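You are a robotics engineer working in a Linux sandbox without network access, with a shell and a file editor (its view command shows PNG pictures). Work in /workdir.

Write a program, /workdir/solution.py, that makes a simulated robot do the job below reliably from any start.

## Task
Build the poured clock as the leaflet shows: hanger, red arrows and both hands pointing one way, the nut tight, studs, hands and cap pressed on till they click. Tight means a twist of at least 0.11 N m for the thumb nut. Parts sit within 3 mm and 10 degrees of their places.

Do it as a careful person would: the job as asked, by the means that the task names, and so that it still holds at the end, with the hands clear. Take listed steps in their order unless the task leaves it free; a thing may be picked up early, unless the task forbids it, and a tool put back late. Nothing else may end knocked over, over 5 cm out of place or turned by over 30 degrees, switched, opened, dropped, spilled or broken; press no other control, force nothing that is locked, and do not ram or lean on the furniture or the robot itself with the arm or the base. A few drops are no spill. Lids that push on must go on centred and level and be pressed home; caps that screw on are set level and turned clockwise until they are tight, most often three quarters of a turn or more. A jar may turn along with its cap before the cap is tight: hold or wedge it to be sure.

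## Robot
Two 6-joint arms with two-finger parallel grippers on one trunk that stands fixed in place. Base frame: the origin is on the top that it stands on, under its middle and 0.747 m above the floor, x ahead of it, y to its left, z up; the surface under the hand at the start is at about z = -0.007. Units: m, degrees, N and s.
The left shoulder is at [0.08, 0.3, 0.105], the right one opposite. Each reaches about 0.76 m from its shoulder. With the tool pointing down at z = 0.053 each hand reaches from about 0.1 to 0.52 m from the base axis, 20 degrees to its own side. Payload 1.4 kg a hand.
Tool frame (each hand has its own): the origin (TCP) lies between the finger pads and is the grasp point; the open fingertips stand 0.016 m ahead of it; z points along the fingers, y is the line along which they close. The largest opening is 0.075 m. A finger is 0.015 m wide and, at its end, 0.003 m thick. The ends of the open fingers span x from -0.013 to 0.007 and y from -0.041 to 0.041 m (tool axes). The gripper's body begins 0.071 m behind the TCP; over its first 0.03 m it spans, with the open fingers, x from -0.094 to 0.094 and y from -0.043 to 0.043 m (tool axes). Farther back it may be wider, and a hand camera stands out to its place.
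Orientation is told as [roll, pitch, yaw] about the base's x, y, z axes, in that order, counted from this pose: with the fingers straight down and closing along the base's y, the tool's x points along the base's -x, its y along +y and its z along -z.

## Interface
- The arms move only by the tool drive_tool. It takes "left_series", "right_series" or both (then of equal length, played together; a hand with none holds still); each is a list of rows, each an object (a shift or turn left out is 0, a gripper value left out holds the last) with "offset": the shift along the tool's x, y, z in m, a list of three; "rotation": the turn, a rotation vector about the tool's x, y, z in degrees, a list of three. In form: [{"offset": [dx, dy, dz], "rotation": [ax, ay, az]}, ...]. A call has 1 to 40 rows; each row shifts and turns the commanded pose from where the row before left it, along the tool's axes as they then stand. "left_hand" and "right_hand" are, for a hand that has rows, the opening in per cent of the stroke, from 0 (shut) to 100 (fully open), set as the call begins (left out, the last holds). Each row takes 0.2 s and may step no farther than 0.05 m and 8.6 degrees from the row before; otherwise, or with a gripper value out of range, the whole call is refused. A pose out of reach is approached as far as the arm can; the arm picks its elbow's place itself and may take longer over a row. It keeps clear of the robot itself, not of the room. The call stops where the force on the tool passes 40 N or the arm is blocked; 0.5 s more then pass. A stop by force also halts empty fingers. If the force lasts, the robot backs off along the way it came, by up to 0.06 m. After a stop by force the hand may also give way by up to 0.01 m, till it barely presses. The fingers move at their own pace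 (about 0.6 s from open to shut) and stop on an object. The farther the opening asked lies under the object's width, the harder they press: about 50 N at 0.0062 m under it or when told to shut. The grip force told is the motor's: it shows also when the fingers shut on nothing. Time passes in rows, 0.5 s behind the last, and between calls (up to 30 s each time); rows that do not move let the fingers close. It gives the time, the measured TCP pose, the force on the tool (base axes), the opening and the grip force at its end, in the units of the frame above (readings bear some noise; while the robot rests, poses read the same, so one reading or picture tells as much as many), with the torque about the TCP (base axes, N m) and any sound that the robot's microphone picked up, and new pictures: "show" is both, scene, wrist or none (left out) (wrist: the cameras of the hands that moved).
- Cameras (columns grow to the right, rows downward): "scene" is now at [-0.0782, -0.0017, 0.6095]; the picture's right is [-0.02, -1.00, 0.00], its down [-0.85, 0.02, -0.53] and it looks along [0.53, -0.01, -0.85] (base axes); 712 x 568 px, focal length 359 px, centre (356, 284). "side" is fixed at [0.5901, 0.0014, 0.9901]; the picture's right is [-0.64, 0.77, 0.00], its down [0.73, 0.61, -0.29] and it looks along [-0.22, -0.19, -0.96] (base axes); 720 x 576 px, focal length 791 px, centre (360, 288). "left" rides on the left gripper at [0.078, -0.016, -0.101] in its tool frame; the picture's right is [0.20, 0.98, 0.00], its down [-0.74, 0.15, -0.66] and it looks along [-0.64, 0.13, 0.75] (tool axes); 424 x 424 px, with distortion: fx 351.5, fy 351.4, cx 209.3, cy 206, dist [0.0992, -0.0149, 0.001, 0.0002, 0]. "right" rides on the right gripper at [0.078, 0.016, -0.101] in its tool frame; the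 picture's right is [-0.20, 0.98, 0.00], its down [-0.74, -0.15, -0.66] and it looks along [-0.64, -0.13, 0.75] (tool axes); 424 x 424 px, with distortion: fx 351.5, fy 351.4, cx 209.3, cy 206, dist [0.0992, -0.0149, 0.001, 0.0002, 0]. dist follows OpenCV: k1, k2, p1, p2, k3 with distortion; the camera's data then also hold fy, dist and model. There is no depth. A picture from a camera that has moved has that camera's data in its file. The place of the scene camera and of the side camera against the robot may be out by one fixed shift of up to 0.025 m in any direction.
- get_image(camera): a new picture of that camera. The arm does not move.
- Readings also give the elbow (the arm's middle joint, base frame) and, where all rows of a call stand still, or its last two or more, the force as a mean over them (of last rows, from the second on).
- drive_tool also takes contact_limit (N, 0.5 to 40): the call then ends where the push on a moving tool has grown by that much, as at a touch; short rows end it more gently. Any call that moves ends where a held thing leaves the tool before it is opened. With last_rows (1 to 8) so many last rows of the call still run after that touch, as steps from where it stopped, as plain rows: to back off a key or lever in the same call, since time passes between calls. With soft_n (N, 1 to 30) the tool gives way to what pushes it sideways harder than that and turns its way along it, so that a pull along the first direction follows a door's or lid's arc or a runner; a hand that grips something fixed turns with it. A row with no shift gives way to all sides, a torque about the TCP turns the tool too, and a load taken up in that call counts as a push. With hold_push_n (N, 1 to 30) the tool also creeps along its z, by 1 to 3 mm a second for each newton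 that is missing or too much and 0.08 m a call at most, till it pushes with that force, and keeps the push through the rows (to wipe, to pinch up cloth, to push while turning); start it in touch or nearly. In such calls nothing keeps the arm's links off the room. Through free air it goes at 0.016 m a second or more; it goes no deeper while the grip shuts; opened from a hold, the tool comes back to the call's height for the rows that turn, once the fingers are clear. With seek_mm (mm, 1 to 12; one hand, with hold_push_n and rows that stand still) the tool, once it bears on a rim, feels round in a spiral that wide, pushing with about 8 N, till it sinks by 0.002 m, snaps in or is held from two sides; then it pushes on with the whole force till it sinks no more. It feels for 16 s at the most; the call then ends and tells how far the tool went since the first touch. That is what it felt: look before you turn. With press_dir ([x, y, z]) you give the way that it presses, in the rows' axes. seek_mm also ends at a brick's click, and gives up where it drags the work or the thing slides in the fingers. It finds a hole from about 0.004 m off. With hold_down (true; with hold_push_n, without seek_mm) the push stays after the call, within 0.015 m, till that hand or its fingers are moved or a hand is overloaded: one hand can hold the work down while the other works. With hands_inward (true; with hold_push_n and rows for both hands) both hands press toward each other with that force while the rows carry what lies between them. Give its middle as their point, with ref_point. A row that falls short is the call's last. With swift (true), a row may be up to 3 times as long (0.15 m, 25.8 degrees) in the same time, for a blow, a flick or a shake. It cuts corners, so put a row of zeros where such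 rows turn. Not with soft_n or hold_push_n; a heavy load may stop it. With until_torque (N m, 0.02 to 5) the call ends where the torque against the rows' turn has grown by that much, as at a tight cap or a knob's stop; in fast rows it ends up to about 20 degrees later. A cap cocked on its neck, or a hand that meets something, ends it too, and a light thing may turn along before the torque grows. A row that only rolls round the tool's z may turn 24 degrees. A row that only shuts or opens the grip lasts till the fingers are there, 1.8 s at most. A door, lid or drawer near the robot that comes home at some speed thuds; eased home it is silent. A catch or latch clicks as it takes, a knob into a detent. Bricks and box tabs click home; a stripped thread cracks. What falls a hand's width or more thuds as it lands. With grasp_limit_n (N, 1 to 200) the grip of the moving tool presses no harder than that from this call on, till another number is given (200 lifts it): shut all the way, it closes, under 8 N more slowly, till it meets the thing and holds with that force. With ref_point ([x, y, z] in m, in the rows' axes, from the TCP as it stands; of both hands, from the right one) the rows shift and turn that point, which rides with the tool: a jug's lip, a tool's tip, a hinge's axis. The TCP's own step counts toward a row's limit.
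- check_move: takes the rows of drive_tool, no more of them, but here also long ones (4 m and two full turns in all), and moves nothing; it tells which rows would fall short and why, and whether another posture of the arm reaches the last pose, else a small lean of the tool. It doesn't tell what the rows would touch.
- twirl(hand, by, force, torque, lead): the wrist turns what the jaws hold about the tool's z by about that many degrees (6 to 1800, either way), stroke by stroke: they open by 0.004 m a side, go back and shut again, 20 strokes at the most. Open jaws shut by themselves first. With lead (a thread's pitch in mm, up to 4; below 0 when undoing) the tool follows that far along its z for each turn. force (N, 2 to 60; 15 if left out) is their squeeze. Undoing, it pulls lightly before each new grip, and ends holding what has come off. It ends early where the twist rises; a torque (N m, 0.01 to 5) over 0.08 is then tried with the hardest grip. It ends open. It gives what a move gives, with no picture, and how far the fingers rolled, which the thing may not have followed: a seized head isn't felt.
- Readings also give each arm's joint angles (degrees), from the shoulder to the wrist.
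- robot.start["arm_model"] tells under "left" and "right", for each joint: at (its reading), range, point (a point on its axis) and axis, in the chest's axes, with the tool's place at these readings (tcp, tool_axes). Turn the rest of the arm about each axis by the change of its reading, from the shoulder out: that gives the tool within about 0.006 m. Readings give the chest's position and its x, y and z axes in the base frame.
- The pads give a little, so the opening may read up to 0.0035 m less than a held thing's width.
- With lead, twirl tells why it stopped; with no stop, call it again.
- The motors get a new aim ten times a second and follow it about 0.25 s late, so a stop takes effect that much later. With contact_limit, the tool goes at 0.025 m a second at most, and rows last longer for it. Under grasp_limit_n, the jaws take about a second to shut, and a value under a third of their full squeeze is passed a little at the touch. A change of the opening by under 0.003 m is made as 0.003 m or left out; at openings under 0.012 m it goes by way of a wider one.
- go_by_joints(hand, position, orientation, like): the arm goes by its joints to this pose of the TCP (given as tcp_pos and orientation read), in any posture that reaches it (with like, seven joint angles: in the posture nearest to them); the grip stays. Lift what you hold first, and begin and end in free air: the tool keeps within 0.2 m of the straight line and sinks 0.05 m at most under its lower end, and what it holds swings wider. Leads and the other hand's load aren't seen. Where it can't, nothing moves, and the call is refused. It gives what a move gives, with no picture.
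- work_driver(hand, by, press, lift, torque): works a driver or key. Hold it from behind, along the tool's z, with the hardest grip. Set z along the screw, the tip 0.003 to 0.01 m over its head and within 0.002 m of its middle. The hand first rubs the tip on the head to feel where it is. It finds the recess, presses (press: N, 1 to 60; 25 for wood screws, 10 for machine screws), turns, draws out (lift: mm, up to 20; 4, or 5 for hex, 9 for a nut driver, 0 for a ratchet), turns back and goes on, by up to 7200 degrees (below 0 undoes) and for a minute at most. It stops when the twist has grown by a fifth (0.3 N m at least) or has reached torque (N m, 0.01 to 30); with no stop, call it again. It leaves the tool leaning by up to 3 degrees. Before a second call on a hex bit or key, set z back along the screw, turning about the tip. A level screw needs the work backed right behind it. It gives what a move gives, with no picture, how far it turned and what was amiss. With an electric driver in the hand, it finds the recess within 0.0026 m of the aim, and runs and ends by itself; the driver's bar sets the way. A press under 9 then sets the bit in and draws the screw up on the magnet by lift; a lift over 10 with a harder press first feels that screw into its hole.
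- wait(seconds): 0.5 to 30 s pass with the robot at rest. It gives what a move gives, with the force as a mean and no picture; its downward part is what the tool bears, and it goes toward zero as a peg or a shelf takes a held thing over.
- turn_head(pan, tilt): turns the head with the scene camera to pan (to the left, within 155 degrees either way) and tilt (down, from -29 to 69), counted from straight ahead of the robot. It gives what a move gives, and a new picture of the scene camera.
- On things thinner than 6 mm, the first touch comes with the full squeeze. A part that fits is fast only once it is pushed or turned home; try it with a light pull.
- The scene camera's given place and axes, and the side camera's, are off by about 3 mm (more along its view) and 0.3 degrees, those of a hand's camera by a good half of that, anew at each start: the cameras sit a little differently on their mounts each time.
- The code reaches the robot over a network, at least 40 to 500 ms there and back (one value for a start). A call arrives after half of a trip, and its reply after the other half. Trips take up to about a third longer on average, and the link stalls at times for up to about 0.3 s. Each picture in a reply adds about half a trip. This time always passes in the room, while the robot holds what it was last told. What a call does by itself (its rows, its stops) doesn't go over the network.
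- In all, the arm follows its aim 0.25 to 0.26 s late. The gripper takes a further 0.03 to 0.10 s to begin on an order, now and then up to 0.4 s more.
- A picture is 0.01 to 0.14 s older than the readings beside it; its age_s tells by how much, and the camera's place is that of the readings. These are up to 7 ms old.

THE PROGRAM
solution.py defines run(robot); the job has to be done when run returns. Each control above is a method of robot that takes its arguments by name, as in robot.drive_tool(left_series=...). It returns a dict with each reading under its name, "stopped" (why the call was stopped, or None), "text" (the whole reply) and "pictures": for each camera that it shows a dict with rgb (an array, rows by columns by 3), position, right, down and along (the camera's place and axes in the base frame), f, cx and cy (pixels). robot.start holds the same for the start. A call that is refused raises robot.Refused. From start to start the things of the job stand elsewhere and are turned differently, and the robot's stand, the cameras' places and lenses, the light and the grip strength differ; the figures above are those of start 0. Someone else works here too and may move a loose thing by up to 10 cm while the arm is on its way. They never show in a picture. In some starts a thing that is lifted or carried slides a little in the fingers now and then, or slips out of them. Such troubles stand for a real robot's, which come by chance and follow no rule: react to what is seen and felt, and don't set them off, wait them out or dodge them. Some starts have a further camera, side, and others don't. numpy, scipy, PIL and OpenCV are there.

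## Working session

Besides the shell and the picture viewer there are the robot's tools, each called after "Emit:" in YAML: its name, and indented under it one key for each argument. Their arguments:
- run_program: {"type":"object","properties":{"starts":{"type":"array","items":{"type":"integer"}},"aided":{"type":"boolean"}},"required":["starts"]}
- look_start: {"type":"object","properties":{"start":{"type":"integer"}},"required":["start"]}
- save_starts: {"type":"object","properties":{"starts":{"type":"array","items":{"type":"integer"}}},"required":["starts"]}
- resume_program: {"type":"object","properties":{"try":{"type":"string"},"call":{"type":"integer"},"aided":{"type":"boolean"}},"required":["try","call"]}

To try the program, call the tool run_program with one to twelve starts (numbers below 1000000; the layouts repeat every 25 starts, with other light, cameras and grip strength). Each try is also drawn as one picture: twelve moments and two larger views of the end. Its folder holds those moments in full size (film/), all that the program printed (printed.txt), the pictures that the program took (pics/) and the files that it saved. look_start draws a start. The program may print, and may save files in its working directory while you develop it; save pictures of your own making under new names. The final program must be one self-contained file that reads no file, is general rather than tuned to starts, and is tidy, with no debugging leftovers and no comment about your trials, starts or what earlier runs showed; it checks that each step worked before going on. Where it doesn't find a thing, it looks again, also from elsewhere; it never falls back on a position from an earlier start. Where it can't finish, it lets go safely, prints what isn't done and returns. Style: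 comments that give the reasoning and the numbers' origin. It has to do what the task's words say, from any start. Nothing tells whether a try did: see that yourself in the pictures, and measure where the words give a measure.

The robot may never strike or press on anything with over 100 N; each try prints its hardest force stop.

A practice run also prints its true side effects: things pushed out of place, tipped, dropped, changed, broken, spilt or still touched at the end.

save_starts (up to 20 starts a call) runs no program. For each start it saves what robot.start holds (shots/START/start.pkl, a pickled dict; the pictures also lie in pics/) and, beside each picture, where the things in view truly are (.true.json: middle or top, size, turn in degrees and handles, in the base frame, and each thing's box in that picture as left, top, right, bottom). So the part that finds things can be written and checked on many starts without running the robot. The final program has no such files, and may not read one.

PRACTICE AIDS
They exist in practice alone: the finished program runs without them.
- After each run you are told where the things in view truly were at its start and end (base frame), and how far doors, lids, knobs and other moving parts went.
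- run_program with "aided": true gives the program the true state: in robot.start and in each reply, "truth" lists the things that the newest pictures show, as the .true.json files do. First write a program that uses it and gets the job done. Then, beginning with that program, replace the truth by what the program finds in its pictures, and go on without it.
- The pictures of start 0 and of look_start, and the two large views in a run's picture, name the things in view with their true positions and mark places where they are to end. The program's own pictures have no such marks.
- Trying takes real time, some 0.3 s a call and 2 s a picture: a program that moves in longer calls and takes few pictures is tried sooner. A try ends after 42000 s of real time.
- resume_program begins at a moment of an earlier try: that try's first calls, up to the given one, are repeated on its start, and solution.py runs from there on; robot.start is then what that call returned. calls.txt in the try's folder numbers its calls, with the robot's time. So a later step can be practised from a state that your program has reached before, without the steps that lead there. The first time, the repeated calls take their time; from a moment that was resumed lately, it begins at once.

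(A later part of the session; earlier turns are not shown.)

```bash
cd /workdir; ls runs | tail -30; find /workdir -type f | wc -l; cp -r src keep/src_v3; ls keep; cat solution.py
```

```text
098_start217
098_start218
098_start219
099_start210
099_start219
100_start219
101_start155
101_start160
101_start179
101_start186
101_start191
101_start193
101_start194
101_start195
101_start196
101_start197
101_start198
101_start199
102_start194
102_start230
102_start231
102_start232
102_start233
102_start237
102_start239
102_start240
102_start243
102_start244
102_start247
102_start251
18654
final_v1.py
final_v2.py
src_v1
src_v2
src_v3
stub.py
import sys,importlib.util as u
def run(robot):
    s=u.spec_from_file_location('prog','/workdir/dev/live.py');m=u.module_from_spec(s);sys.modules['prog']=m;s.loader.exec_module(m);m.dev_run(robot)
```

```bash
cd /workdir/runs/102_start240; grep -B14 -A10 TROUBLE log.txt | cut -c1-220 | head -120
```

```text
   p249:  minu(119 0.81 0.2 m0.5) minu(118 0.86 0.2 m0.4) boar!(107 0.54 0.6 m1.3) boar!(106 0.54 0.5 m0.5)
   miss [-1.35  0.01 -3.06]
  c667 r 2r at [ 721.1 -310.5   32.2] lag [-0.6 -2.1 -1.4] F [ 1.  0. -0.] op 25.6   
   p250:  minu(118 0.86 0.2 m0.7) minu(118 0.85 0.2 m0.5) boar!(114 0.55 0.8 m1.1) boar(116 0.59 0.8 m0.5)
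   miss [-1.07 -0.01 -2.19]
  c669 r 2r at [ 719.2 -310.1   25.5] lag [ 1.1 -2.   4.6] F [ 1. -0.  1.] op 25.6   
   p251:  boar!(130 0.55 0.8 m1.3) boar(129 0.63 0.8 m1.0) minu(109 0.82 0.1 m0.6) minu(111 0.82 0.1 m0.6)
   miss [ 1.   -0.03  4.82]
  c671 r 2r at [ 719.4 -310.7   27. ] lag [ 2.1 -1.5  7.4] F [-1.  0.  0.] op 25.6   
   p252:  boar!(129 0.54 0.7 m1.0) boar(129 0.60 0.8 m1.2) minu(113 0.95 0.1 m0.5) minu(114 0.94 0.2 m0.5)
   miss [0.61 0.32 3.09]
  c673 r 2r at [ 722.4 -310.8   34.7] lag [-1.2 -1.3  0.4] F [ 2. -0.  1.] op 25.6   
   p253:  minu(120 0.88 0.3 m0.9) minu(119 0.92 0.3 m0.3) boar!(98 0.57 0.8 m0.9) boar(98 0.60 0.8 m0.6)
   miss [-2.56  1.05 -4.96]
TROUBLE the right hand does not get to where it is sent
== trouble call 674 real 1504s cpu 104s
  c675 r 3r at [ 722.5 -310.7   32.7] lag [-2.   0.1 -2.2] F [1. 0. 1.] op 37.6 {'right_hand': 50.13333333333333}  
  c676 r 11r at [ 716.3 -311.3   88.4] lag [ 0.3 -0.4  7.9] F [4. 1. 0.] op 37.6   
  c677 r 12r at [ 405.5 -206.5  142.7] lag [-1.6  2.1  1.6] F [ 0. -1. -1.] op 74.6 {'right_hand': 100.0}  
   p254:  dial(266 0.96 0.9 m1.1) hold(138 0.78 0.9 m1.2) boar(114 0.99 0.9 m1.1) hour(88 0.93 0.7 m0.8) thum(50 0.94 0.9 m0.1) stud(33 0.97 0.8 m0.5) stud(32 0.94 0.7 m0.2) stud(26 1.00 0.6 m0.2) minu(29 0.93 0.9 m0.7) 
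  c679 r 8r at [ 553.2 -344.7  132.1] lag [-0.9  0.4 -1.2] F [-3. -0. -2.] op 74.6 {'right_hand': 100.0}  
   p255:  boar(416 0.98 0.9 m0.6) minu(72 0.97 0.9 m1.0)
  c681 r 9r at [ 674.5 -332.2   64. ] lag [ 0.7 -0.  -4.1] F [2. 0. 1.] op 74.6 {'right_hand': 100.0}  
   p256:  boar(167 0.92 0.8 m1.1) minu(136 0.92 0.9 m0.2)
plan minute hand right lean 48 way 23 tip 0 cost 17.1 pick 2.5 7 stations
--
   miss [-2.03 -1.36 -4.92]
  c697 r 2r at [ 719.2 -309.4   26.7] lag [ 0.3 -1.4  6.2] F [2. 0. 1.] op 25.6   
   p264:  boar(127 0.65 0.8 m0.8) boar(126 0.66 0.8 m0.4) minu(111 0.83 0.1 m1.1) minu(111 0.84 0.1 m0.6)
   miss [ 0.96 -0.78  3.56]
  c699 r 2r at [ 720.7 -310.    32.1] lag [-0.3 -1.3  2.3] F [-2. -1. -1.] op 25.6   
   p265:  minu(119 0.83 0.2 m0.9) minu(120 0.85 0.2 m0.4) boar!(118 0.56 0.8 m0.7) boar(116 0.59 0.8 m0.6)
   miss [-0.57 -0.82 -2.01]
  c701 r 3r at [ 721.2 -310.    33.9] lag [-1.4 -1.1 -1.6] F [-0.  0.  0.] op 12.5 {'grasp_limit_n': 200, 'right_hand': 0.0}  
  c702 r 6r at [ 722.6 -310.4   68.8] lag [-1.1 -0.2 -0.8] F [6. 0. 0.] op 12.5   
   p266:  minu(112 0.93 0.3 m2.7) boar(45 0.87 0.7 m0.8)
   in hand [ 0.57  1.08 -2.7  -0.87 -1.8  -3.32]
   TRUE minute hand [ 701. -334.   52.] z [48. 56.] yaw 138.0 tilt 3 | est [ 707.3 -332.    51.5] yaw 138.8 tilt 1.2
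== held minute hand call 703 real 1536s cpu 109s
  c706 r 15r at [ 427.5 -471.6   60.8] lag [-83.7  20.2 -26.9] F [ 2. -1.  0.] op 0.0  stopped in row 11 (right hand): the held thing left the tool; the commanded pose is now the measured one {'stopped in row 11 (right h
TROUBLE the right arm stopped: stopped in row 11 (right hand): the held thing left the tool; the commanded pose is now the measured one
== trouble call 706 real 1539s cpu 109s
  c707 r 3r at [ 427.6 -471.3   60.5] lag [-0.1 -0.3  0.3] F [-0.  0. -0.] op 12.0 {'right_hand': 16.0}  
  c708 r 11r at [ 427.8 -469.7  119.6] lag [ 0.6 -0.8  4.9] F [ 0. -0. -1.] op 12.0   
  c709 r 10r at [ 406.8 -204.9  142.1] lag [-0.3  0.2  0.9] F [-1. -0. -1.] op 75.0 {'right_hand': 100.0}  
   p267:  dial(262 0.94 0.9 m0.6) hold(137 0.79 0.8 m0.7) boar(105 0.98 0.9 m0.7) hour(83 0.93 0.6 m0.7) thum(46 0.91 0.9 m0.1) stud(34 0.97 0.8 m0.6) stud(32 0.94 0.7 m0.4) stud(24 1.00 0.7 m0.1) stud(26 0.96 0.7 m0.8)
  c711 r 11r at [ 405.4 -492.5   55. ] lag [ 1.1 -1.2 -4.6] F [-0. -0.  0.] op 75.0 {'right_hand': 100.0}  
   p268:  minu!(132 0.18 0.1 m2.3) minu!(137 0.51 1.0 m4.4)
  c713 r 6r at [ 389.4 -481.8   46.7] lag [-0.4  1.   0.4] F [ 1. -1.  0.] op 75.0 {'right_hand': 100.0}  
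   p269:  minu!(133 0.30 0.6 m4.4) minu!(131 0.46 1.0 m4.7) boar(28 0.96 0.5 m0.9)
  c715 r 14r at [ 410.2 -505.3   53.3] lag [-0.  -0.5 -1.5] F [-2.  1. -0.] op 75.0 {'right_hand': 100.0}  
   p270:  minu!(123 0.07 0.1 m3.0) minu(139 0.91 1.0 m5.4)*
plan minute hand right lean 12 way 18 tip 0 cost 5.2 pick 1.2 1 stations
  c717 r 9r at [ 442.4 -493.3   41.1] lag [ 0.2 -0.2  1.9] F [ 3. -1.  1.] op 33.9 {'right_hand': 45.333333333333336}  
   p271:  minu!(144 0.36 1.0 m2.3) minu!(144 0.45 1.0 m2.4)
TROUBLE the minute hand is not seen where it should be
== trouble call 718 real 1556s cpu 111s
  c719 r 3r at [ 441.9 -493.8   40.8] lag [ 0.6 -0.5  1.4] F [ 0. -0.  0.] op 45.9 {'right_hand': 61.2}  
  c720 r 11r at [ 442.  -494.1  102.2] lag [0.4 0.7 2.7] F [-1. -0. -1.] op 45.9   
  c721 r 14r at [ 407.5 -205.8  143.6] lag [-1.6  1.6  2.7] F [ 2.  1. -0.] op 74.9 {'right_hand': 100.0}  
   p272:  dial(261 0.94 0.9 m1.0) hold(137 0.79 0.9 m0.6) boar(115 0.97 0.9 m1.2) hour(85 0.87 0.6 m0.1) thum(50 0.94 0.9 m0.1) stud(36 0.94 0.8 m0.5) stud(34 0.94 0.7 m0.7) stud(29 0.97 0.6 m0.8) stud(25 1.00 0.6 m0.3)
  c723 r 11r at [ 406.9 -503.4   48.9] lag [ 1.7 -2.3  1.6] F [-2.  1. -0.] op 74.9 {'right_hand': 100.0}  
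   p273:  minu!(137 0.52 1.0 m3.0) minu(137 0.71 1.0 m2.4)
  c725 r 6r at [ 389.5 -498.1   47. ] lag [-1.2 -0.3  0.3] F [ 1. -1.  1.] op 74.9 {'right_hand': 100.0}  
   p274:  minu!(131 0.45 0.9 m1.7) minu!(133 0.51 1.0 m2.3) boar(25 1.00 0.5 m0.2)
  c727 r 8r at [ 413.2 -513.9   54.2] lag [-0.2 -1.2 -1.9] F [-3.  0. -1.] op 74.9 {'right_hand': 100.0}  
--
   off ~
   p294:  dial(153 0.89 0.7 m1.8) minu(118 0.68 0.9 m0.4) minu(117 0.68 0.9 m0.6) hour(46 0.93 0.2 m0.9) hour(45 0.93 0.2 m0.3) thum(42 0.86 0.9 m0.7) stud(42 0.98 0.1 m0.2) stud(41 0.98 0.7 m0.2) hold(34 0.76 0.7 m0.3)
   off [-0.48  0.14 11.98]
   off ledge -0.4
  c768 r 7r at [ 454.2 -163.3   81.6] lag [-4.2 -1.8 -3.5] F [1. 2. 2.] op 13.0   
   p295:  dial(166 0.92 0.7 m1.4) minu(117 0.69 0.9 m0.7) minu(119 0.68 0.9 m0.4) hour(62 0.89 0.9 m1.6) stud(39 1.00 0.3 m0.2) stud(37 1.00 0.7 m0.1) hold(36 0.83 0.8 m0.7) thum(30 1.00 0.6 m0.1)
   off [ 5.58  1.16 10.5 ]
  c770 r 12r at [ 460.8 -153.9   68.3] lag [-7.1 -4.7  4.1] F [ 2.  2. -1.] op 13.0   
   off ~
   p296:  dial!(139 0.34 0.5 m2.8) dial!(137 0.58 0.5 m2.1) minu(117 0.65 0.9 m1.1) minu(117 0.75 0.9 m0.9)* hour(97 0.76 0.8 m4.3) hour(98 0.78 0.8 m3.9) stud!(42 0.21 0.8 m1.0) stud(42 0.79 0.5 m4.0) thum!(45 0.51 0.5 
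   off [14.69 11.61 -3.04]
  c772 r 2r at [ 460.7 -153.5   70.5] lag [-13.5  -8.4  -3.5] F [ 2. -0. -1.] op 13.0   
   p297:  dial!(152 0.40 0.4 m2.1) dial!(153 0.58 0.3 m1.9) minu(119 0.76 0.9 m1.1) minu(116 0.70 0.9 m0.9) hour(101 0.65 0.8 m4.6) hour(101 0.63 0.8 m4.1) thum!(45 0.42 0.3 m0.8) thum!(45 0.47 0.3 m1.1) stud!(43 0.33 0.
   off [14.91 10.41 -0.66]
TROUBLE the minute hand went down beside its place
== trouble call 773 real 1702s cpu 121s
  c774 r 10r at [ 429.6 -163.6  111.5] lag [-3.5 -0.3  2.3] F [ 2.  0. -0.] op 13.0   
  c775 r 4r at [ 456.4 -146.6  110.6] lag [0.9 0.9 2. ] F [ 1. -1.  0.] op 13.0   
  c776 r 10r at [ 454.6 -144.5  160.3] lag [ 0.5  1.5 -1.5] F [-2. -1. -1.] op 13.0   
  c777 r 4r at [ 489.8 -124.6  166.3] lag [ 0.6  2.3 -1.3] F [-3. -2. -2.] op 13.0   
  c780 r 15r at [ 173.5 -101.    35.2] lag [-1.2  3.2 -1.3] F [ 2.  2. -0.] op 13.0   
   p298:  minu(119 0.61 0.9 m1.3) minu(118 0.75 0.9 m0.9)* puck(20 0.90 0.5 m0.8)
  c782 r 3r at [172.  -99.4  22.2] lag [ 0.2  1.6 -0.4] F [1. 1. 0.] op 13.0   
   p299:  minu(120 0.72 0.9 m0.9) minu(118 0.81 0.9 m1.2) puck(20 0.90 0.5 m0.8)
   miss [1.45 0.98 0.05]
```

```bash
cd /workdir/runs; for d in 101_* 102_start23* 102_start243 102_start244 102_start247 102_start251 099_* 100_*; do rm -rf $d/ov $d/ck $d/pics; done; find /workdir -type f | wc -l; for d in *; do echo $(find $d -type f | wc -l) $d; done | sort -n | tail -12
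```

```text
5718
18 102_start232
18 102_start233
18 102_start237
18 102_start239
18 102_start243
18 102_start244
18 102_start247
18 102_start251
27 095_start164
27 095_start19
1263 102_start240
1266 102_start194
```

```bash
cd /workdir/src; wc -l *; cat j_handling.py
```

```text
   142 a_base.py
   262 b_shapes.py
   111 c_belief.py
   317 d_vision.py
   299 e_arm.py
   221 f_world.py
   226 g_motion.py
   268 h_search.py
   342 i_planning.py
   440 j_handling.py
   170 k_job.py
  2798 total
# ------------------------------------------------------------------ taking and setting down

GRASP_TOLERANCE = (1.5, 1.5, 1.2)       # about the scatter with which the soft joints come to rest
PUSHES = (2, 8, 14, 20, 25, 29, 32)     # N; push fits take 5 to about 25
MOST_WRIST_TORQUE = 4500                # N mm; it winds the soft wrist up by 26 degrees
# The heights over their seats at which the small parts can catch.
LEDGES = {name: [top - SEATS[name][0] for _, top in SHAFT] for name in ON_BOARD} | {"stud": [4.4]}
TIGHT = 0.16                            # N m; the task asks for 0.11


class Handler(Planner):
    def above(self, arm, tool, height):
        """The tool raised. At the end of the arm's reach it also comes nearer, close to the
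        robot it goes ahead, and failing that it rises less."""
        inward = (arm.axis - tool[:2, 3]) / norm(arm.axis - tool[:2, 3])
        drifts = [*np.outer([0, 0.15, 0.3, 0.6], inward), (0.4, 0), (0.9, 0), -0.9 * inward]
        for share, drift in itertools.product((1, 0.7, 0.4), drifts):
            pose = shift(*np.multiply([*drift, share], height)) @ tool
            if arm.can_reach(pose) and self.walls.crowding(arm, pose[None], 0) < BLOCKED:
                return pose
        return raised(tool, 10)

    def rise(self, arm, straight, more=22):
        clear = self.above(arm, arm.pose, straight + 4)
        arm.follow([*between(arm.pose, clear, 6), *between(clear, self.above(arm, clear, more), 9)],
                   False)

    def expect(self, arm, *things):
        """Looks, and makes sure of these things or of something that lies on them."""
        seen = self.look(arm)
        for thing in things:
            if any(other is thing or other.rests_on(thing) for other in seen):
                continue
            # On wood a knob's outline may be too faint to fit, and glare blurs any small part's.
            faint = thing.name in KNOBS and thing.parent in seen and self.last.cover(thing) > 30
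            if not (faint or thing.name not in BIG and self.last.washed_out(thing)):
                raise Trouble(f"the {thing.name} is not seen where it should be")

    def close_in(self, arm, goal, tolerance):
        """Moves and looks until the tool is within the tolerance of goal(). The joints stick
        and slip, so each try is a new draw; the tolerance widens a little with each."""
        for attempt in range(7):
            arm.move(goal())
            self.look(arm)
            miss = goal()[:3, 3] - arm.pose[:3, 3]
            log("   miss", miss)  #dev
            if (abs(miss) < np.multiply(tolerance, 1 + 0.12 * attempt)).all():
                return
            if arm.leant:
                break
        if norm(miss) > 4:
            raise Trouble(f"the {arm.name} hand does not get to where it is sent")

    @staticmethod
    def holds(arm, part):
        """The pads give, so the opening reads up to 3.5 mm under the width."""
        return -4.2 < arm.opening - HOLDS[part.name][0] < 2.5

    def shut(self, arm, part, force=200):
        arm.set_opening(0, grasp_limit_n=15 if part.name == "rubber washer" else force)
        if arm.opening > HOLDS[part.name][0]:
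            arm.set_opening(0)
        if not self.holds(arm, part):
            raise Trouble(f"the fingers did not close on the {part.name}")

    def reach_round(self, part, arm, grip):
        top, gap = self.station_of(part).top, gap_for(part.name)
        self.travel(arm, self.above(arm, part.pose @ grip, max(30, top + 12)), gap + 8)
        self.expect(arm, part.parent if top > 7 else part)      # on the shaft, it stays put
        arm.move(raised(part.pose @ grip, 10), opening=gap)
        self.look(arm)
        self.close_in(arm, lambda: part.pose @ grip, GRASP_TOLERANCE)

    def grasp(self, part, arm, grip):
        self.reach_round(part, arm, grip)
        arm.by_corners = tilt_of(part.pose) > 0.7
        if rolled := abs((part.pose @ grip)[Z, Y]) > ASKEW:
            # Any higher, the upper finger would miss; by a knob the lower one rides on the table.
            if part.name in KNOBS:
                arm.push(part.middle, [(0, 0, -1.2)] * 3)
            else:
                arm.follow([raised(part.pose @ grip, -3.5)], False)
        self.shut(arm, part, 15 if rolled or abs(grip[Z, Y]) > ASKEW else 200)
        if part.root is not part:
            part.root.loosen(doubt(0.3, 0, 0, 0.2))
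        # The closing pads push the part to their middle and turn its faces along theirs,
        # unless it jams askew, which keeps them farther apart.
        local = part.within(arm)
        across, middle = local[Y, :3], np.array([*grip[:2, 3] * (part.name == "hanger"),
                                                 max(0, HOLDS[part.name][1])])
        face = np.round(across) if part.name in ("movement", "hanger") else across * [1, 1, 0]
        if arm.opening > HOLDS[part.name][0] - 0.4:
            face = across
        part.hand_over(arm, shift(*middle - across * (local @ [*middle, 1])[Y])
                       @ twist([0, 0, 0, *np.cross(face / norm(face), across)]) @ shift(*-middle))
        part.loosen(doubt(0.4, 0.25, 1, 1))
        if part.name.endswith("hand"):
            part.loosen(doubt(yaw=1 + 0.6 * off_flats(grip) / DEG))
        arm.held = part

    def take(self, part, arm, grip):
        top = self.station_of(part).top
        self.grasp(part, arm, grip)
        self.rise(arm, top)
        self.look(arm)
        log("   in hand", untwist(grip @ part.within(arm)) * [1, 1, 1, 57, 57, 57])  #dev

    def pull_board(self, arm, grip, way):
        """Slides the board along the table, slowly, as the clock hands lie loose on it."""
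        board = self.kit["board"]
        self.reach_round(board, arm, grip)
        self.shut(arm, board, 7)
        self.pulled, start = True, arm.pose
        arm.move(shift(*way) @ start, 2.5, free=False, opening=0, grasp_limit_n=25)
        board.hand_over(self.table, shift(*(inv(board.pose) @ (arm.pose - start))[:2, 3]))
        board.loosen(doubt(3, 0, 0, 3))
        arm.follow([arm.pose], False)           # else the arm would spring on as it lets go
        arm.set_opening(gap_for(board.name))
        self.rise(arm, 15)
        self.locate(board)

    @staticmethod
    def rocking(dial):
        """The dial's rim is taken with the hand pitched, and the closing fingers rock it up
        over the puck's far edge, 113 mm away. Gives the shift with which the hand follows."""
        normal = dial[:3, Z]
        sine = norm(normal[:2])
        return 113 * np.r_[normal[:2] / sine * (1 - normal[Z]), sine] - RIM_DROP * normal

    def take_dial(self, dial, arm, grip):
        self.travel(arm, dial.pose @ grip @ shift(z=-RIM_WAY), gap_for("dial"))
        self.expect(arm, dial)
        self.close_in(arm, lambda: dial.pose @ grip @ shift(z=10 - RIM_WAY), 2)
        self.close_in(arm, lambda: dial.pose @ grip, 1.8)
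        normal = grip[:3, Y] * np.sign(grip[Z, Y])
        ahead = turn(Z, np.arctan2(normal[Y], normal[X]))
        rocked = ahead @ rim_tip(np.arccos(normal[Z])) @ inv(ahead)
        dial.put(arm, inv(grip) @ rocked, doubt(3, 0.7, 1, 2.5))
        arm.held = dial
        half = shift(*self.rocking(dial.pose) / 2)
        start = arm.pose
        arm.move(half @ start, 10, opening=14)
        arm.move(half @ half @ start, 10, opening=0, grasp_limit_n=200)     # before it slides off
        self.shut(arm, dial)
        self.kit["puck"].loosen(doubt(2))
        self.rise(arm, 0)
        self.look(arm)

    def lower(self, arm, station, place):
        """Feeds the held part down to place(). The holes have tenths of a millimetre to spare,
        less than the arm can aim; so a part that catches is eased in, or lifted and set again."""
        part, bias = arm.held, np.zeros(3)

        def tool(height):
            return shift(*bias) @ raised(place(), height) @ inv(part.within(arm))

        def offset():
            self.look(arm)
            log("   off", (part.pose - place())[:3, 3])  #dev
            return (part.pose - place())[:3, 3]

        self.close_in(arm, lambda: tool(station.top + 5), (1.2, 1.2, 2.5))
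        off, caught = (part.pose - place())[:3, 3], False
        for _ in range(16):
            target = max(station.aim, off[Z] - (6 if caught else 9))
            heights = np.arange(target, max(off[Z], target + 1) + 4 * caught, 2.5)[::-1]
            if caught:
                heights = [off[Z] + 5] * 2 + [*heights]
            arm.follow([tool(height) for height in heights], False)
            off = offset()
            bias = np.clip(bias - 0.3 * off * [1, 1, 0], -2.5, 2.5)
            caught, ledge = off[Z] > target + 3, off[Z]
            # If it looks centred, the error lies along the line of sight.
            sight, aside = (part.pose - arm.camera.pose)[:3, 3], norm(off[:2])
            ways = [sight, -sight] if aside < 0.8 else [-off, off] if aside < 2 else [-off]
            for way in ways:
                if caught and off[Z] > station.end and not arm.clicked:
                    self.ease_in(arm, np.arctan2(way[Y], way[X]))
                    log("   off ~")  #dev
                    off = offset()
                    caught = off[Z] > ledge - 1.5
            # A stud has but one edge to get past.
            sunk = part.name == "stud" and ledge > max(target + 5, off[Z] + 2.3)
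            if off[Z] <= station.end and target < station.aim + 2 or sunk or arm.clicked:
                if norm(off[:2]) > (4 if part.name in KNOBS + ("movement",) else 8):
                    raise Trouble(f"the {part.name} went down beside its place")
                return
            # A picture tells little of a small part's distance; the edge that it rests on does.
            miss = min(np.subtract(LEDGES.get(part.name, [99]), off[Z]), key=abs)
            if caught and station.is_seat and abs(miss) < 2.8:
                farther = shift(*miss * sight[Z] * sight / (sight @ sight))
                part.hand_over(arm, inv(part.pose) @ farther @ part.pose)
                log("   off ledge", round(miss, 1))  #dev
        raise Trouble(f"the {part.name} does not go into its place")

    def set_down(self, arm, local):
        """Lowers the held part until the table holds the arm back; a picture of the bare top
        does not tell its height."""
        part = arm.held

        def tool(height):
            return raised(self.table.pose @ local, height) @ inv(part.within(arm))

        self.close_in(arm, lambda: tool(8), 3)
        for height in range(1, -16, -3):
            arm.follow([tool(height)], False)
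            if arm.pose[Z, 3] > tool(height)[Z, 3] + 4:
                pose, slopes = part.seen_from(self.table)
                log("   touch", round(pose[Z, 3] - local[Z, 3], 1))  #dev
                self.belief.update(pose[Z:3, :3] @ slopes[:3], (local - pose)[Z:3, 3])
                return arm.follow([raised(arm.pose, -1.5)], False)
        raise Trouble(f"the {part.name} does not meet the table")

    def lay_aside(self, arm):
        """Lays the held part on a clear spot, just as it hangs from the fingers. These point
        down, or for the dial nearly ahead."""
        part, spot = arm.held, self.free_spots(arm.held)[2 + (arm.side < 0)]
        tool = DOWN
        if part.name == "dial":
            tool = leaning(0, 65 * DEG) @ turn(Z, np.pi / 2 * np.sign(part.within(arm)[Y, Z]))
        lowest = apply(tool, np.r_[arm.load, finger_points(arm.opening) + [0, 0, 2]])[:, Z].min()
        middle = apply(tool, arm.load).mean(0)
        tool = self.table.pose @ shift(*spot - middle[:2], -lowest) @ tool
        self.travel(arm, raised(tool, 30))
        self.set_down(arm, inv(self.table.pose) @ tool @ part.within(arm))
        arm.held = None
        part.hand_over(self.table)
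        arm.set_opening(gap_for(part.name))
        self.rise(arm, 30)

    @staticmethod
    def ease_in(arm, heading):
        """Slides a part over the edge it has caught on, tipped so that one side dips in and
        stops it at the right place, and levels it there. A peg dips its front, a ring its back."""
        part = arm.held
        if part.name == "movement":             # corner first
            corner = yaw_of(part.pose) + np.pi / 4
            heading = corner + np.pi / 2 * round((heading - corner) / (np.pi / 2))
        ahead, across = turn(Z, heading)[:3, :2].T
        tip = (4 if part.name in ("movement", "stud") else -4) * DEG
        force, tipped, twisted = np.array([[0, 0.7, 1.4, 1.8, 1.8, 1.4, 1.2, 1.2, 1.2, 1.2, 0.5, 0],
                                           [0.6, 1, 1, 1, 1, 0.5, 0, 0, 0, 0, 0, 0],
                                           [0, 0, 0, 0, 0, 2, 2, 0.7, -0.7, -2, 0, 0]])[..., None]
        turns = tipped * tip * across + twisted * [0, 0, DEG]
        arm.push(part.pose[:3, 3], force * ahead - [0, 0, 4], turns)

    def press(self, arm):
        """Pushes the held part down with a slight wobble, ever harder, until it clicks."""
        wobble = 1.2 * DEG * np.array([[1, 0, 0], [0, 1, 0], [-1, 0, 0], [0, -1, 0], [0, 0, 0]])
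        point, start, force = arm.held.pose[:3, 3], arm.joints, 2
        # The studs' holes lie outside the holder's posts, so the clock would tip. A push toward
        # the middle sets the movement against the far bracket, where friction then locks it.
        inward = 3.5 / 60 * (self.kit["dial"].pose[:3, 3] - point) * [1, 1, 0]
        lever = norm((link_poses(arm.side, start)[3][:3, 3] - point)[:2])
        with contextlib.suppress(Stopped):
            # From about 20 N on, a knob may spring out from between the fingertips' corners.
            for harder in PUSHES[:2 if arm.by_corners else None]:
                if not arm.clicked and harder * lever < MOST_WRIST_TORQUE:
                    forces = inward - np.outer(np.linspace(force, harder, 5), [0, 0, 1])
                    arm.push(point, forces, wobble, start)
                    force = harder
        log("   press", force, arm.clicked, round(lever))  #dev
        # About a newton stays on, so that the unwinding joints can't lift the clock by the part.
        arm.drive(np.linspace(arm.aim, start + 0.06 * (arm.aim - start), 9)[1:])
        if arm.clicked:
            self.done.append(arm.held)

    def put(self, arm, station, local):
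        part = arm.held
        if not station:
            self.lay_aside(arm)
            raise Trouble(f"the {part.name} suits no place as it was held")
        if part.name == "dial" and not station.is_seat:
            local = shift(*self.rocking(local)) @ local

        def place():
            return station.parent.pose @ local

        over = raised(place(), station.top + 6) @ inv(part.within(arm))
        self.travel(arm, self.above(arm, over, 14))
        self.expect(arm, *[] if station.parent is self.table else [station.parent.root])
        arm.clicked = False
        if station.parent is self.table and part.name != "dial":
            self.set_down(arm, local)
        else:
            self.lower(arm, station, place)
        if station.is_seat and part.name in PRESSED:
            self.press(arm)
        elif station.is_seat and part.name == "dial":
            arm.follow([arm.pose], False)       # a push left on at the rim would tip the clock
        self.let_go(arm, station)

    def let_go(self, arm, station):
        part, arm.held = arm.held, None
        part.hand_over(station.parent)
        if part.name != "dial":
            arm.set_opening(gap_for(part.name) + 2)
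            self.rise(arm, station.top, 28)
        else:
            if station.is_seat:
                arm.set_opening(29)     # the lower finger just clears the holder's posts
            else:
                # The soft wrist gives way first, so the dial is level before it can slide off.
                arm.move(shift(*-self.rocking(part.pose)) @ arm.pose, 8, free=False)
                arm.set_opening(13)
                arm.set_opening(gap_for("dial"))
            self.back_out(arm)
            self.rise(arm, 0, 50)
        self.settle(part, station, arm)

    def back_out(self, arm):
        """Draws the lower finger from under the dial; if it rose, it would lever the clock up.
        It goes straight back, or aslant if the robot's body is in the way."""
        outward = (arm.pose - self.kit["dial"].pose)[:, 3]
        ways = [-arm.pose[:, Z], *turn(Z, np.array([25, -25, 50, -50]) * DEG) @ outward]
        goals = [shift(*RIM_WAY * way[:2] / norm(way[:2]), -1) @ arm.pose for way in ways]
        arm.move(next(filter(arm.can_reach, goals), goals[0]), 6, free=False)

    def settle(self, part, station, arm):
        """Finds where a part that was let go of has come to rest: in place, or caught over it."""
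        spin = turn(Z, yaw_of(inv(station.local) @ part.local @ inv(station.lying)))
        yaw = 0 if part.name in ROUND and station.is_seat else 3
        caught = station.parent, part.local, doubt(1, 2, 3, yaw)
        part.put(station.parent, station.local @ spin @ station.lying,
                 doubt(0.35 if station.top else 2, 0.3, 0.3, yaw, station.lying))
        part.root.loosen(doubt(0.3, 0, 0, 0.2, part.root.local))
        if part.rests_on(movement := self.kit["movement"]):
            movement.loosen(doubt(0.5))             # it has 0.8 mm of play in the holder
        if station.is_seat and part.name.endswith("washer"):
            self.look(arm)              # it was seen going down round the shaft, and can't leave it
        elif part.name in KNOBS and not station.is_seat:
            self.locate(part)
        elif not self.confirm(part, arm):
            if not (self.last and self.try_poses(self.last, part, [caught])[0] > 0):
                raise Trouble(f"the {part.name} is not seen where it was set down")

    def strokes(self, point, opening, without):
        """The arm that can turn farthest about the vertical through a point, and its tool's
        poses about that point, counter-clockwise and 8 degrees apart."""
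        best = 0, None, None
        for arm in self.arms:
            relief = self.relief(arm, without)
            for lean in (0, 10, -10, 20, 30, 40):
                tools = turn(Z, np.arange(0, 720, 8) * DEG) @ pinch(1.5, lean * DEG)
                cost = self.awkwardness(arm, relief, shift(*point) @ tools, opening, 8)
                ends = np.flatnonzero(np.isinf(cost))
                for first, last in zip(ends + 1, ends[1:]):
                    merit = (1 / (1 + 0.1 * cost[first:last])).sum()
                    if last - first > 3 and merit > best[0]:
                        best = merit, arm, tools[first:last]
        if not best[0]:
            raise Trouble("no hand can turn there")
        return best[1:]

    def align_dial(self, aim, leeway):
        """Turns the loose dial on the shaft with the open fingertips, until the angle from the
        movement's arrow to its own is within the leeway of the aim. Gives that angle."""
        dial, movement = self.kit["dial"], self.kit["movement"]
        for attempt in range(4):
            angle = yaw_of(dial.within(movement))
            log("   spin", round(angle / DEG, 1)), log_truth(dial, self.kit["hanger"])  #dev
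            if abs(miss := aim - angle) < leeway:
                break
            arm, tools = self.strokes(raised(dial.pose, 5)[:3, 3], 72, [dial])
            span = 8 * DEG * (len(tools) - 2)
            # The fingers slip a little, so each try goes farther.
            swing = np.clip(miss + np.sign(miss) * (1 + 2 * attempt) * DEG, -span, span)
            first = turn(Z, -swing / 2) @ tools[len(tools) // 2]

            def tool(height=5):
                return shift(*raised(dial.pose, 5 + height)[:3, 3]) @ first

            self.travel(arm, self.above(arm, tool(0), 45), 72)
            self.expect(arm, dial)
            self.close_in(arm, tool, (1.5, 1.5, 2.5))
            arm.move(tool(-3), 3)
            top, force = raised(dial.pose, 5)[:3, 3], [0, 0, -7]
            arm.push(top, np.outer([0.5, 1, 1], force))         # now both fingers bear
            angles = np.r_[np.linspace(0, swing, 3 + int(abs(swing) / (6 * DEG))), [swing] * 3]
            shares = [1] * (len(angles) - 2) + [0.5, 0]
            arm.push(top, np.outer(shares, force), np.outer(angles, [0, 0, 1]))
            dial.hand_over(dial.parent, turn(Z, 0.7 * swing))
            dial.loosen(doubt(yaw=5))
            self.rise(arm, 30)
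            if not self.confirm(dial):
                raise Trouble("the dial's arrow is not seen")
        if abs(angle := yaw_of(dial.within(movement))) > 7 * DEG:
            raise Trouble("the dial does not follow the fingers")
        return angle

    def tighten(self):
        """Screws the nut down in strokes about the true vertical, until two strokes in a row
        end on its torque. It has 6 mm to go with a pitch of 1 mm."""
        nut, movement, dial = (self.kit[name] for name in ("thumb nut", "movement", "dial"))
        gap = gap_for(nut.name)
        arm, tools = self.strokes(raised(movement.pose, NUT_DOWN + 3.5)[:3, 3], gap, [nut])
        turned, stops, back, limit = 0, 0, None, 2.5 * DEG

        def grips(height):
            return shift(*raised(nut.pose, 3.5 + height)[:3, 3]) @ tools

        while turned < 12 * 360:
            if back is None:
                self.travel(arm, self.above(arm, grips(0)[-1], 35), gap)
            else:
                arm.follow([*between(arm.pose, grips(6)[back]), *grips(6)[back:]], False)
            self.expect(arm, movement.root)
            drift, height = yaw_of(dial.within(movement)), nut.within(movement)[Z, 3] - NUT_DOWN
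            log("   stroke", turned, stops, f"height {height:.1f} drift {drift / DEG:.1f}"), log_truth(nut, dial, self.kit["hanger"])  #dev
            if stops >= 2 and height < 1.5:
                return self.rise(arm, 30)
            # The loose dial creeps, and the hanger with it, by about a degree for each millimetre
            # that the nut goes down. Both are set right while they can still be turned.
            if abs(drift) > limit + height * DEG and not stops and height > 0.5:
                self.rise(arm, 30)
                limit = max(limit, abs(self.align_dial(0, 2 * DEG)) + DEG)
                turned, back = turned + 200, None
                continue
            self.close_in(arm, lambda: grips(0)[-1], (1.5, 1.5, 1.5))
            self.shut(arm, nut, 7)      # slowly: a jerk would turn the movement under the dial
            arm.drive([arm.aim], 0, grasp_limit_n=200)
            # A light push starts the thread; near the end short rows keep the stop gentle.
            way = grips(-4 if height > 4.5 else -2.5)[::-1]
            if height < 1.5:
                way = np.concatenate([between(*ends, turn_step=4.5 * DEG)
                                      for ends in zip(way, way[1:])])
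            try:
                arm.follow(way, False, until_torque=TIGHT)
                stops = 0
            except Stopped as stop:
                stops += "torque" in str(stop)
            arm.set_opening(gap)
            back = norm(tools[:, :3, :3] - arm.pose[:3, :3], axis=(1, 2)).argmin()
            angle = 8 * (len(tools) - 1 - back)
            turned += max(angle, 100)
            nut.hand_over(movement, shift(z=-np.clip(height, 0, angle / 360)))
            nut.loosen(doubt(0.05, 0.3))
            dial.loosen(doubt(0.1, 0, 0, 1))
            movement.loosen(doubt(0.3))
        raise Trouble("the thumb nut does not get tight")
```

```bash
cd /workdir/src; cat k_job.py
```

```text
# ------------------------------------------------------------------ the job

class Job(Handler):
    def is_home(self, part):
        """Whether the part is down in its seat, which centres it, and is turned right within
        about half of what the task allows."""
        seat = self.seats(part)[0]
        error = inv(seat.local) @ part.within(seat.parent)
        if part.parent is not seat.parent or norm(error[:2, 3]) > 4:
            return False
        if part.name == "thumb nut":    # if its thread has caught, the clock would rise with it
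            return True
        return (abs(error[Z, 3]) < 2 and tilt_of(error) < 6 * DEG
                and (part.name in ROUND + ("dial",) or abs(yaw_of(error)) < 4 * DEG))

    def points_wrong(self, part):
        return part.name not in ROUND and abs(yaw_of(part.within(self.kit["holder"]))) > 10 * DEG

    def pick_up(self, part, seats):
        """Takes the part. Gives the stations of its way, or None if it has to be taken anew."""
        if abs(part.pose[Z, Z]) < 0.5:
            self.tell_ends(part)
        stations, cost, arm, grip = self.plan(part, seats)
        awkward = cost == np.inf or part.name != "dial" and abs(grip[Z, Y]) > ASKEW
        may_pull = part.parent is self.kit["board"] and not self.pulled
        if awkward and may_pull and (pull := self.plan_pull(part)):
            self.pull_board(*pull)
            return self.pick_up(part, seats)
        far = all(norm(part.middle[:2] - each.axis) > FAR - 100 * awkward for each in self.arms)
        if part.name in KNOBS and (far or cost == np.inf) and (scoop := self.plan_scoop(part)):
            (arm, grip), awkward = scoop, True
        elif cost == np.inf:
            raise Trouble(f"no hand can take the {part.name}")
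        self.failed.append((arm, part.pose @ grip))
        (self.take_dial if part.name == "dial" else self.take)(part, arm, grip)
        self.failed.clear()
        log_truth(part), checkpoint(self, "held " + part.name)  #dev
        return None if awkward else stations

    def carry(self, part, regrasp):
        """Brings the part to its seat, or one station nearer to it. With regrasp, a part that
        is in a hand already is set down first."""
        seats = self.seats(part)
        if isinstance(part.parent, Arm):
            stations = None if regrasp else seats
        else:
            stations = self.pick_up(part, seats)
        arm = part.parent
        station, local = self.choose_place(
            arm, stations or self.plan(part, seats, detour=True)[0][len(seats):])
        if not station:
            station, local = self.choose_place(arm, self.plan(part, seats, detour=True)[0])
        self.put(arm, station, local)
        if station.is_seat and part.name in PRESSED and part not in self.done:
            self.press_again(part, station)
        log_truth(part), checkpoint(self, "put " + part.name)  #dev

    def press_again(self, part, seat):
        """The grip in which the part came was too slanted or too deep to press it home."""
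        _, cost, arm, grip = self.plan(part, [seat])
        if cost < np.inf:
            self.grasp(part, arm, raised(grip, 0.7))
            arm.clicked = False
            self.press(arm)
        if part not in self.done:
            raise Trouble(f"the {part.name} did not click")
        self.let_go(arm, seat)

    def note_fall(self, arm):
        """A part that has left the fingers is first looked for right below them."""
        part, arm.held, movement = arm.held, None, self.kit["movement"]
        print(f"the {part.name} has left the fingers")
        pose, (parent, z) = upright(part.pose), self.support(part.pose[:3, 3], part)
        if part.name not in ("movement", "stud") and norm((pose - movement.pose)[:2, 3]) < 4:
            parent, z = movement, movement.pose[Z, 3] + SEATS[part.name][0] + 2.5   # on the shaft
        pose[Z, 3] = z
        part.put(parent, inv(parent.pose) @ pose, doubt(6, 0.3 + 2 * (parent is movement), 0.5, 10))

    def withdraw(self):
        """Gets the hands out of whatever they were doing."""
        for arm in self.arms:
            if arm.held and not self.holds(arm, arm.held):
                self.note_fall(arm)
            if not self.is_parked(arm):
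                with contextlib.suppress(Stopped):
                    if not arm.held:
                        arm.set_opening(arm.opening + 12)
                        at_dial = norm(self.kit["dial"].middle - arm.pose[:3, 3]) < 100
                        if at_dial and abs(arm.pose[Z, Y]) > 0.7:
                            self.back_out(arm)
                    self.rise(arm, 35)
                    arm.resync()
                if joint_room(arm.aim) < 6 * DEG:       # near its end a joint can hold the arm fast
                    arm.drive([np.clip(arm.aim, RANGES[0] + 10 * DEG, RANGES[1] - 10 * DEG)] * 3)
                    arm.resync()

    def mount(self, part):
        troubles = 0
        for _ in range(14):
            try:
                if self.unsure:
                    self.withdraw()
                    self.locate(self.kit["holder"])
                    if not isinstance(part.parent, Arm) and part not in self.done:
                        self.locate(part)
                    self.unsure = False
                if part in self.done:
                    return
                if part.name in PRESSED or not self.is_home(part):
                    self.carry(part, regrasp=troubles % 3 == 2)
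                    continue
                if part.name == "dial":
                    self.align_dial(CREEP, 3 * DEG)
                elif part.name == "thumb nut":
                    self.tighten()
                self.done.append(part)
            except FAULTS as trouble:
                print(trouble)
                if not isinstance(trouble, Trouble): log(traceback.format_exc())  #dev
                log("TROUBLE", trouble)  #dev
                self.unsure, troubles = True, troubles + 1
                checkpoint(self, "trouble")  #dev
                if troubles > 6:
                    break
                if troubles > DEV.patience: break  #dev
        raise Trouble(f"the {part.name} could not be put in its place")

    def clear_hands(self):
        """Sets down what a hand still holds, and takes both hands out of the way."""
        for arm in self.arms:
            with contextlib.suppress(*FAULTS):
                self.withdraw()
                if part := arm.held:
                    self.put(arm, *self.choose_place(arm, self.rests(part, self.seats(part)[0])))
            with contextlib.suppress(*FAULTS):
                if arm.held:
                    self.withdraw()
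                    self.lay_aside(arm)
            with contextlib.suppress(*FAULTS):
                self.park(arm)

    def build(self):
        parts = [thing for name in SEATS for thing in self.things if thing.name == name]
        try:
            if self.kit["holder"].parent: self.survey = int  #dev
            for _ in range(3):
                try:
                    self.survey()
                    break
                except FAULTS as trouble:
                    print(trouble)
                    log("TROUBLE", traceback.format_exc())  #dev
                    self.withdraw()
            else:
                raise Trouble("the kit was not found")
            checkpoint(self, "surveyed")  #dev
            for part in parts:
                if part.name == DEV.until: break  #dev
                self.unsure |= not part.parent
                self.mount(part)
        except FAULTS as trouble:
            if not isinstance(trouble, Trouble): log(traceback.format_exc())  #dev
            print(f"Stopping: {trouble}.")
        self.clear_hands()
        left = [part.name for part in parts if part not in self.done or self.points_wrong(part)]
        print("Not done: " + ", ".join(left) if left else "The clock is built.")


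def run(robot):
    Job(robot).build()
```

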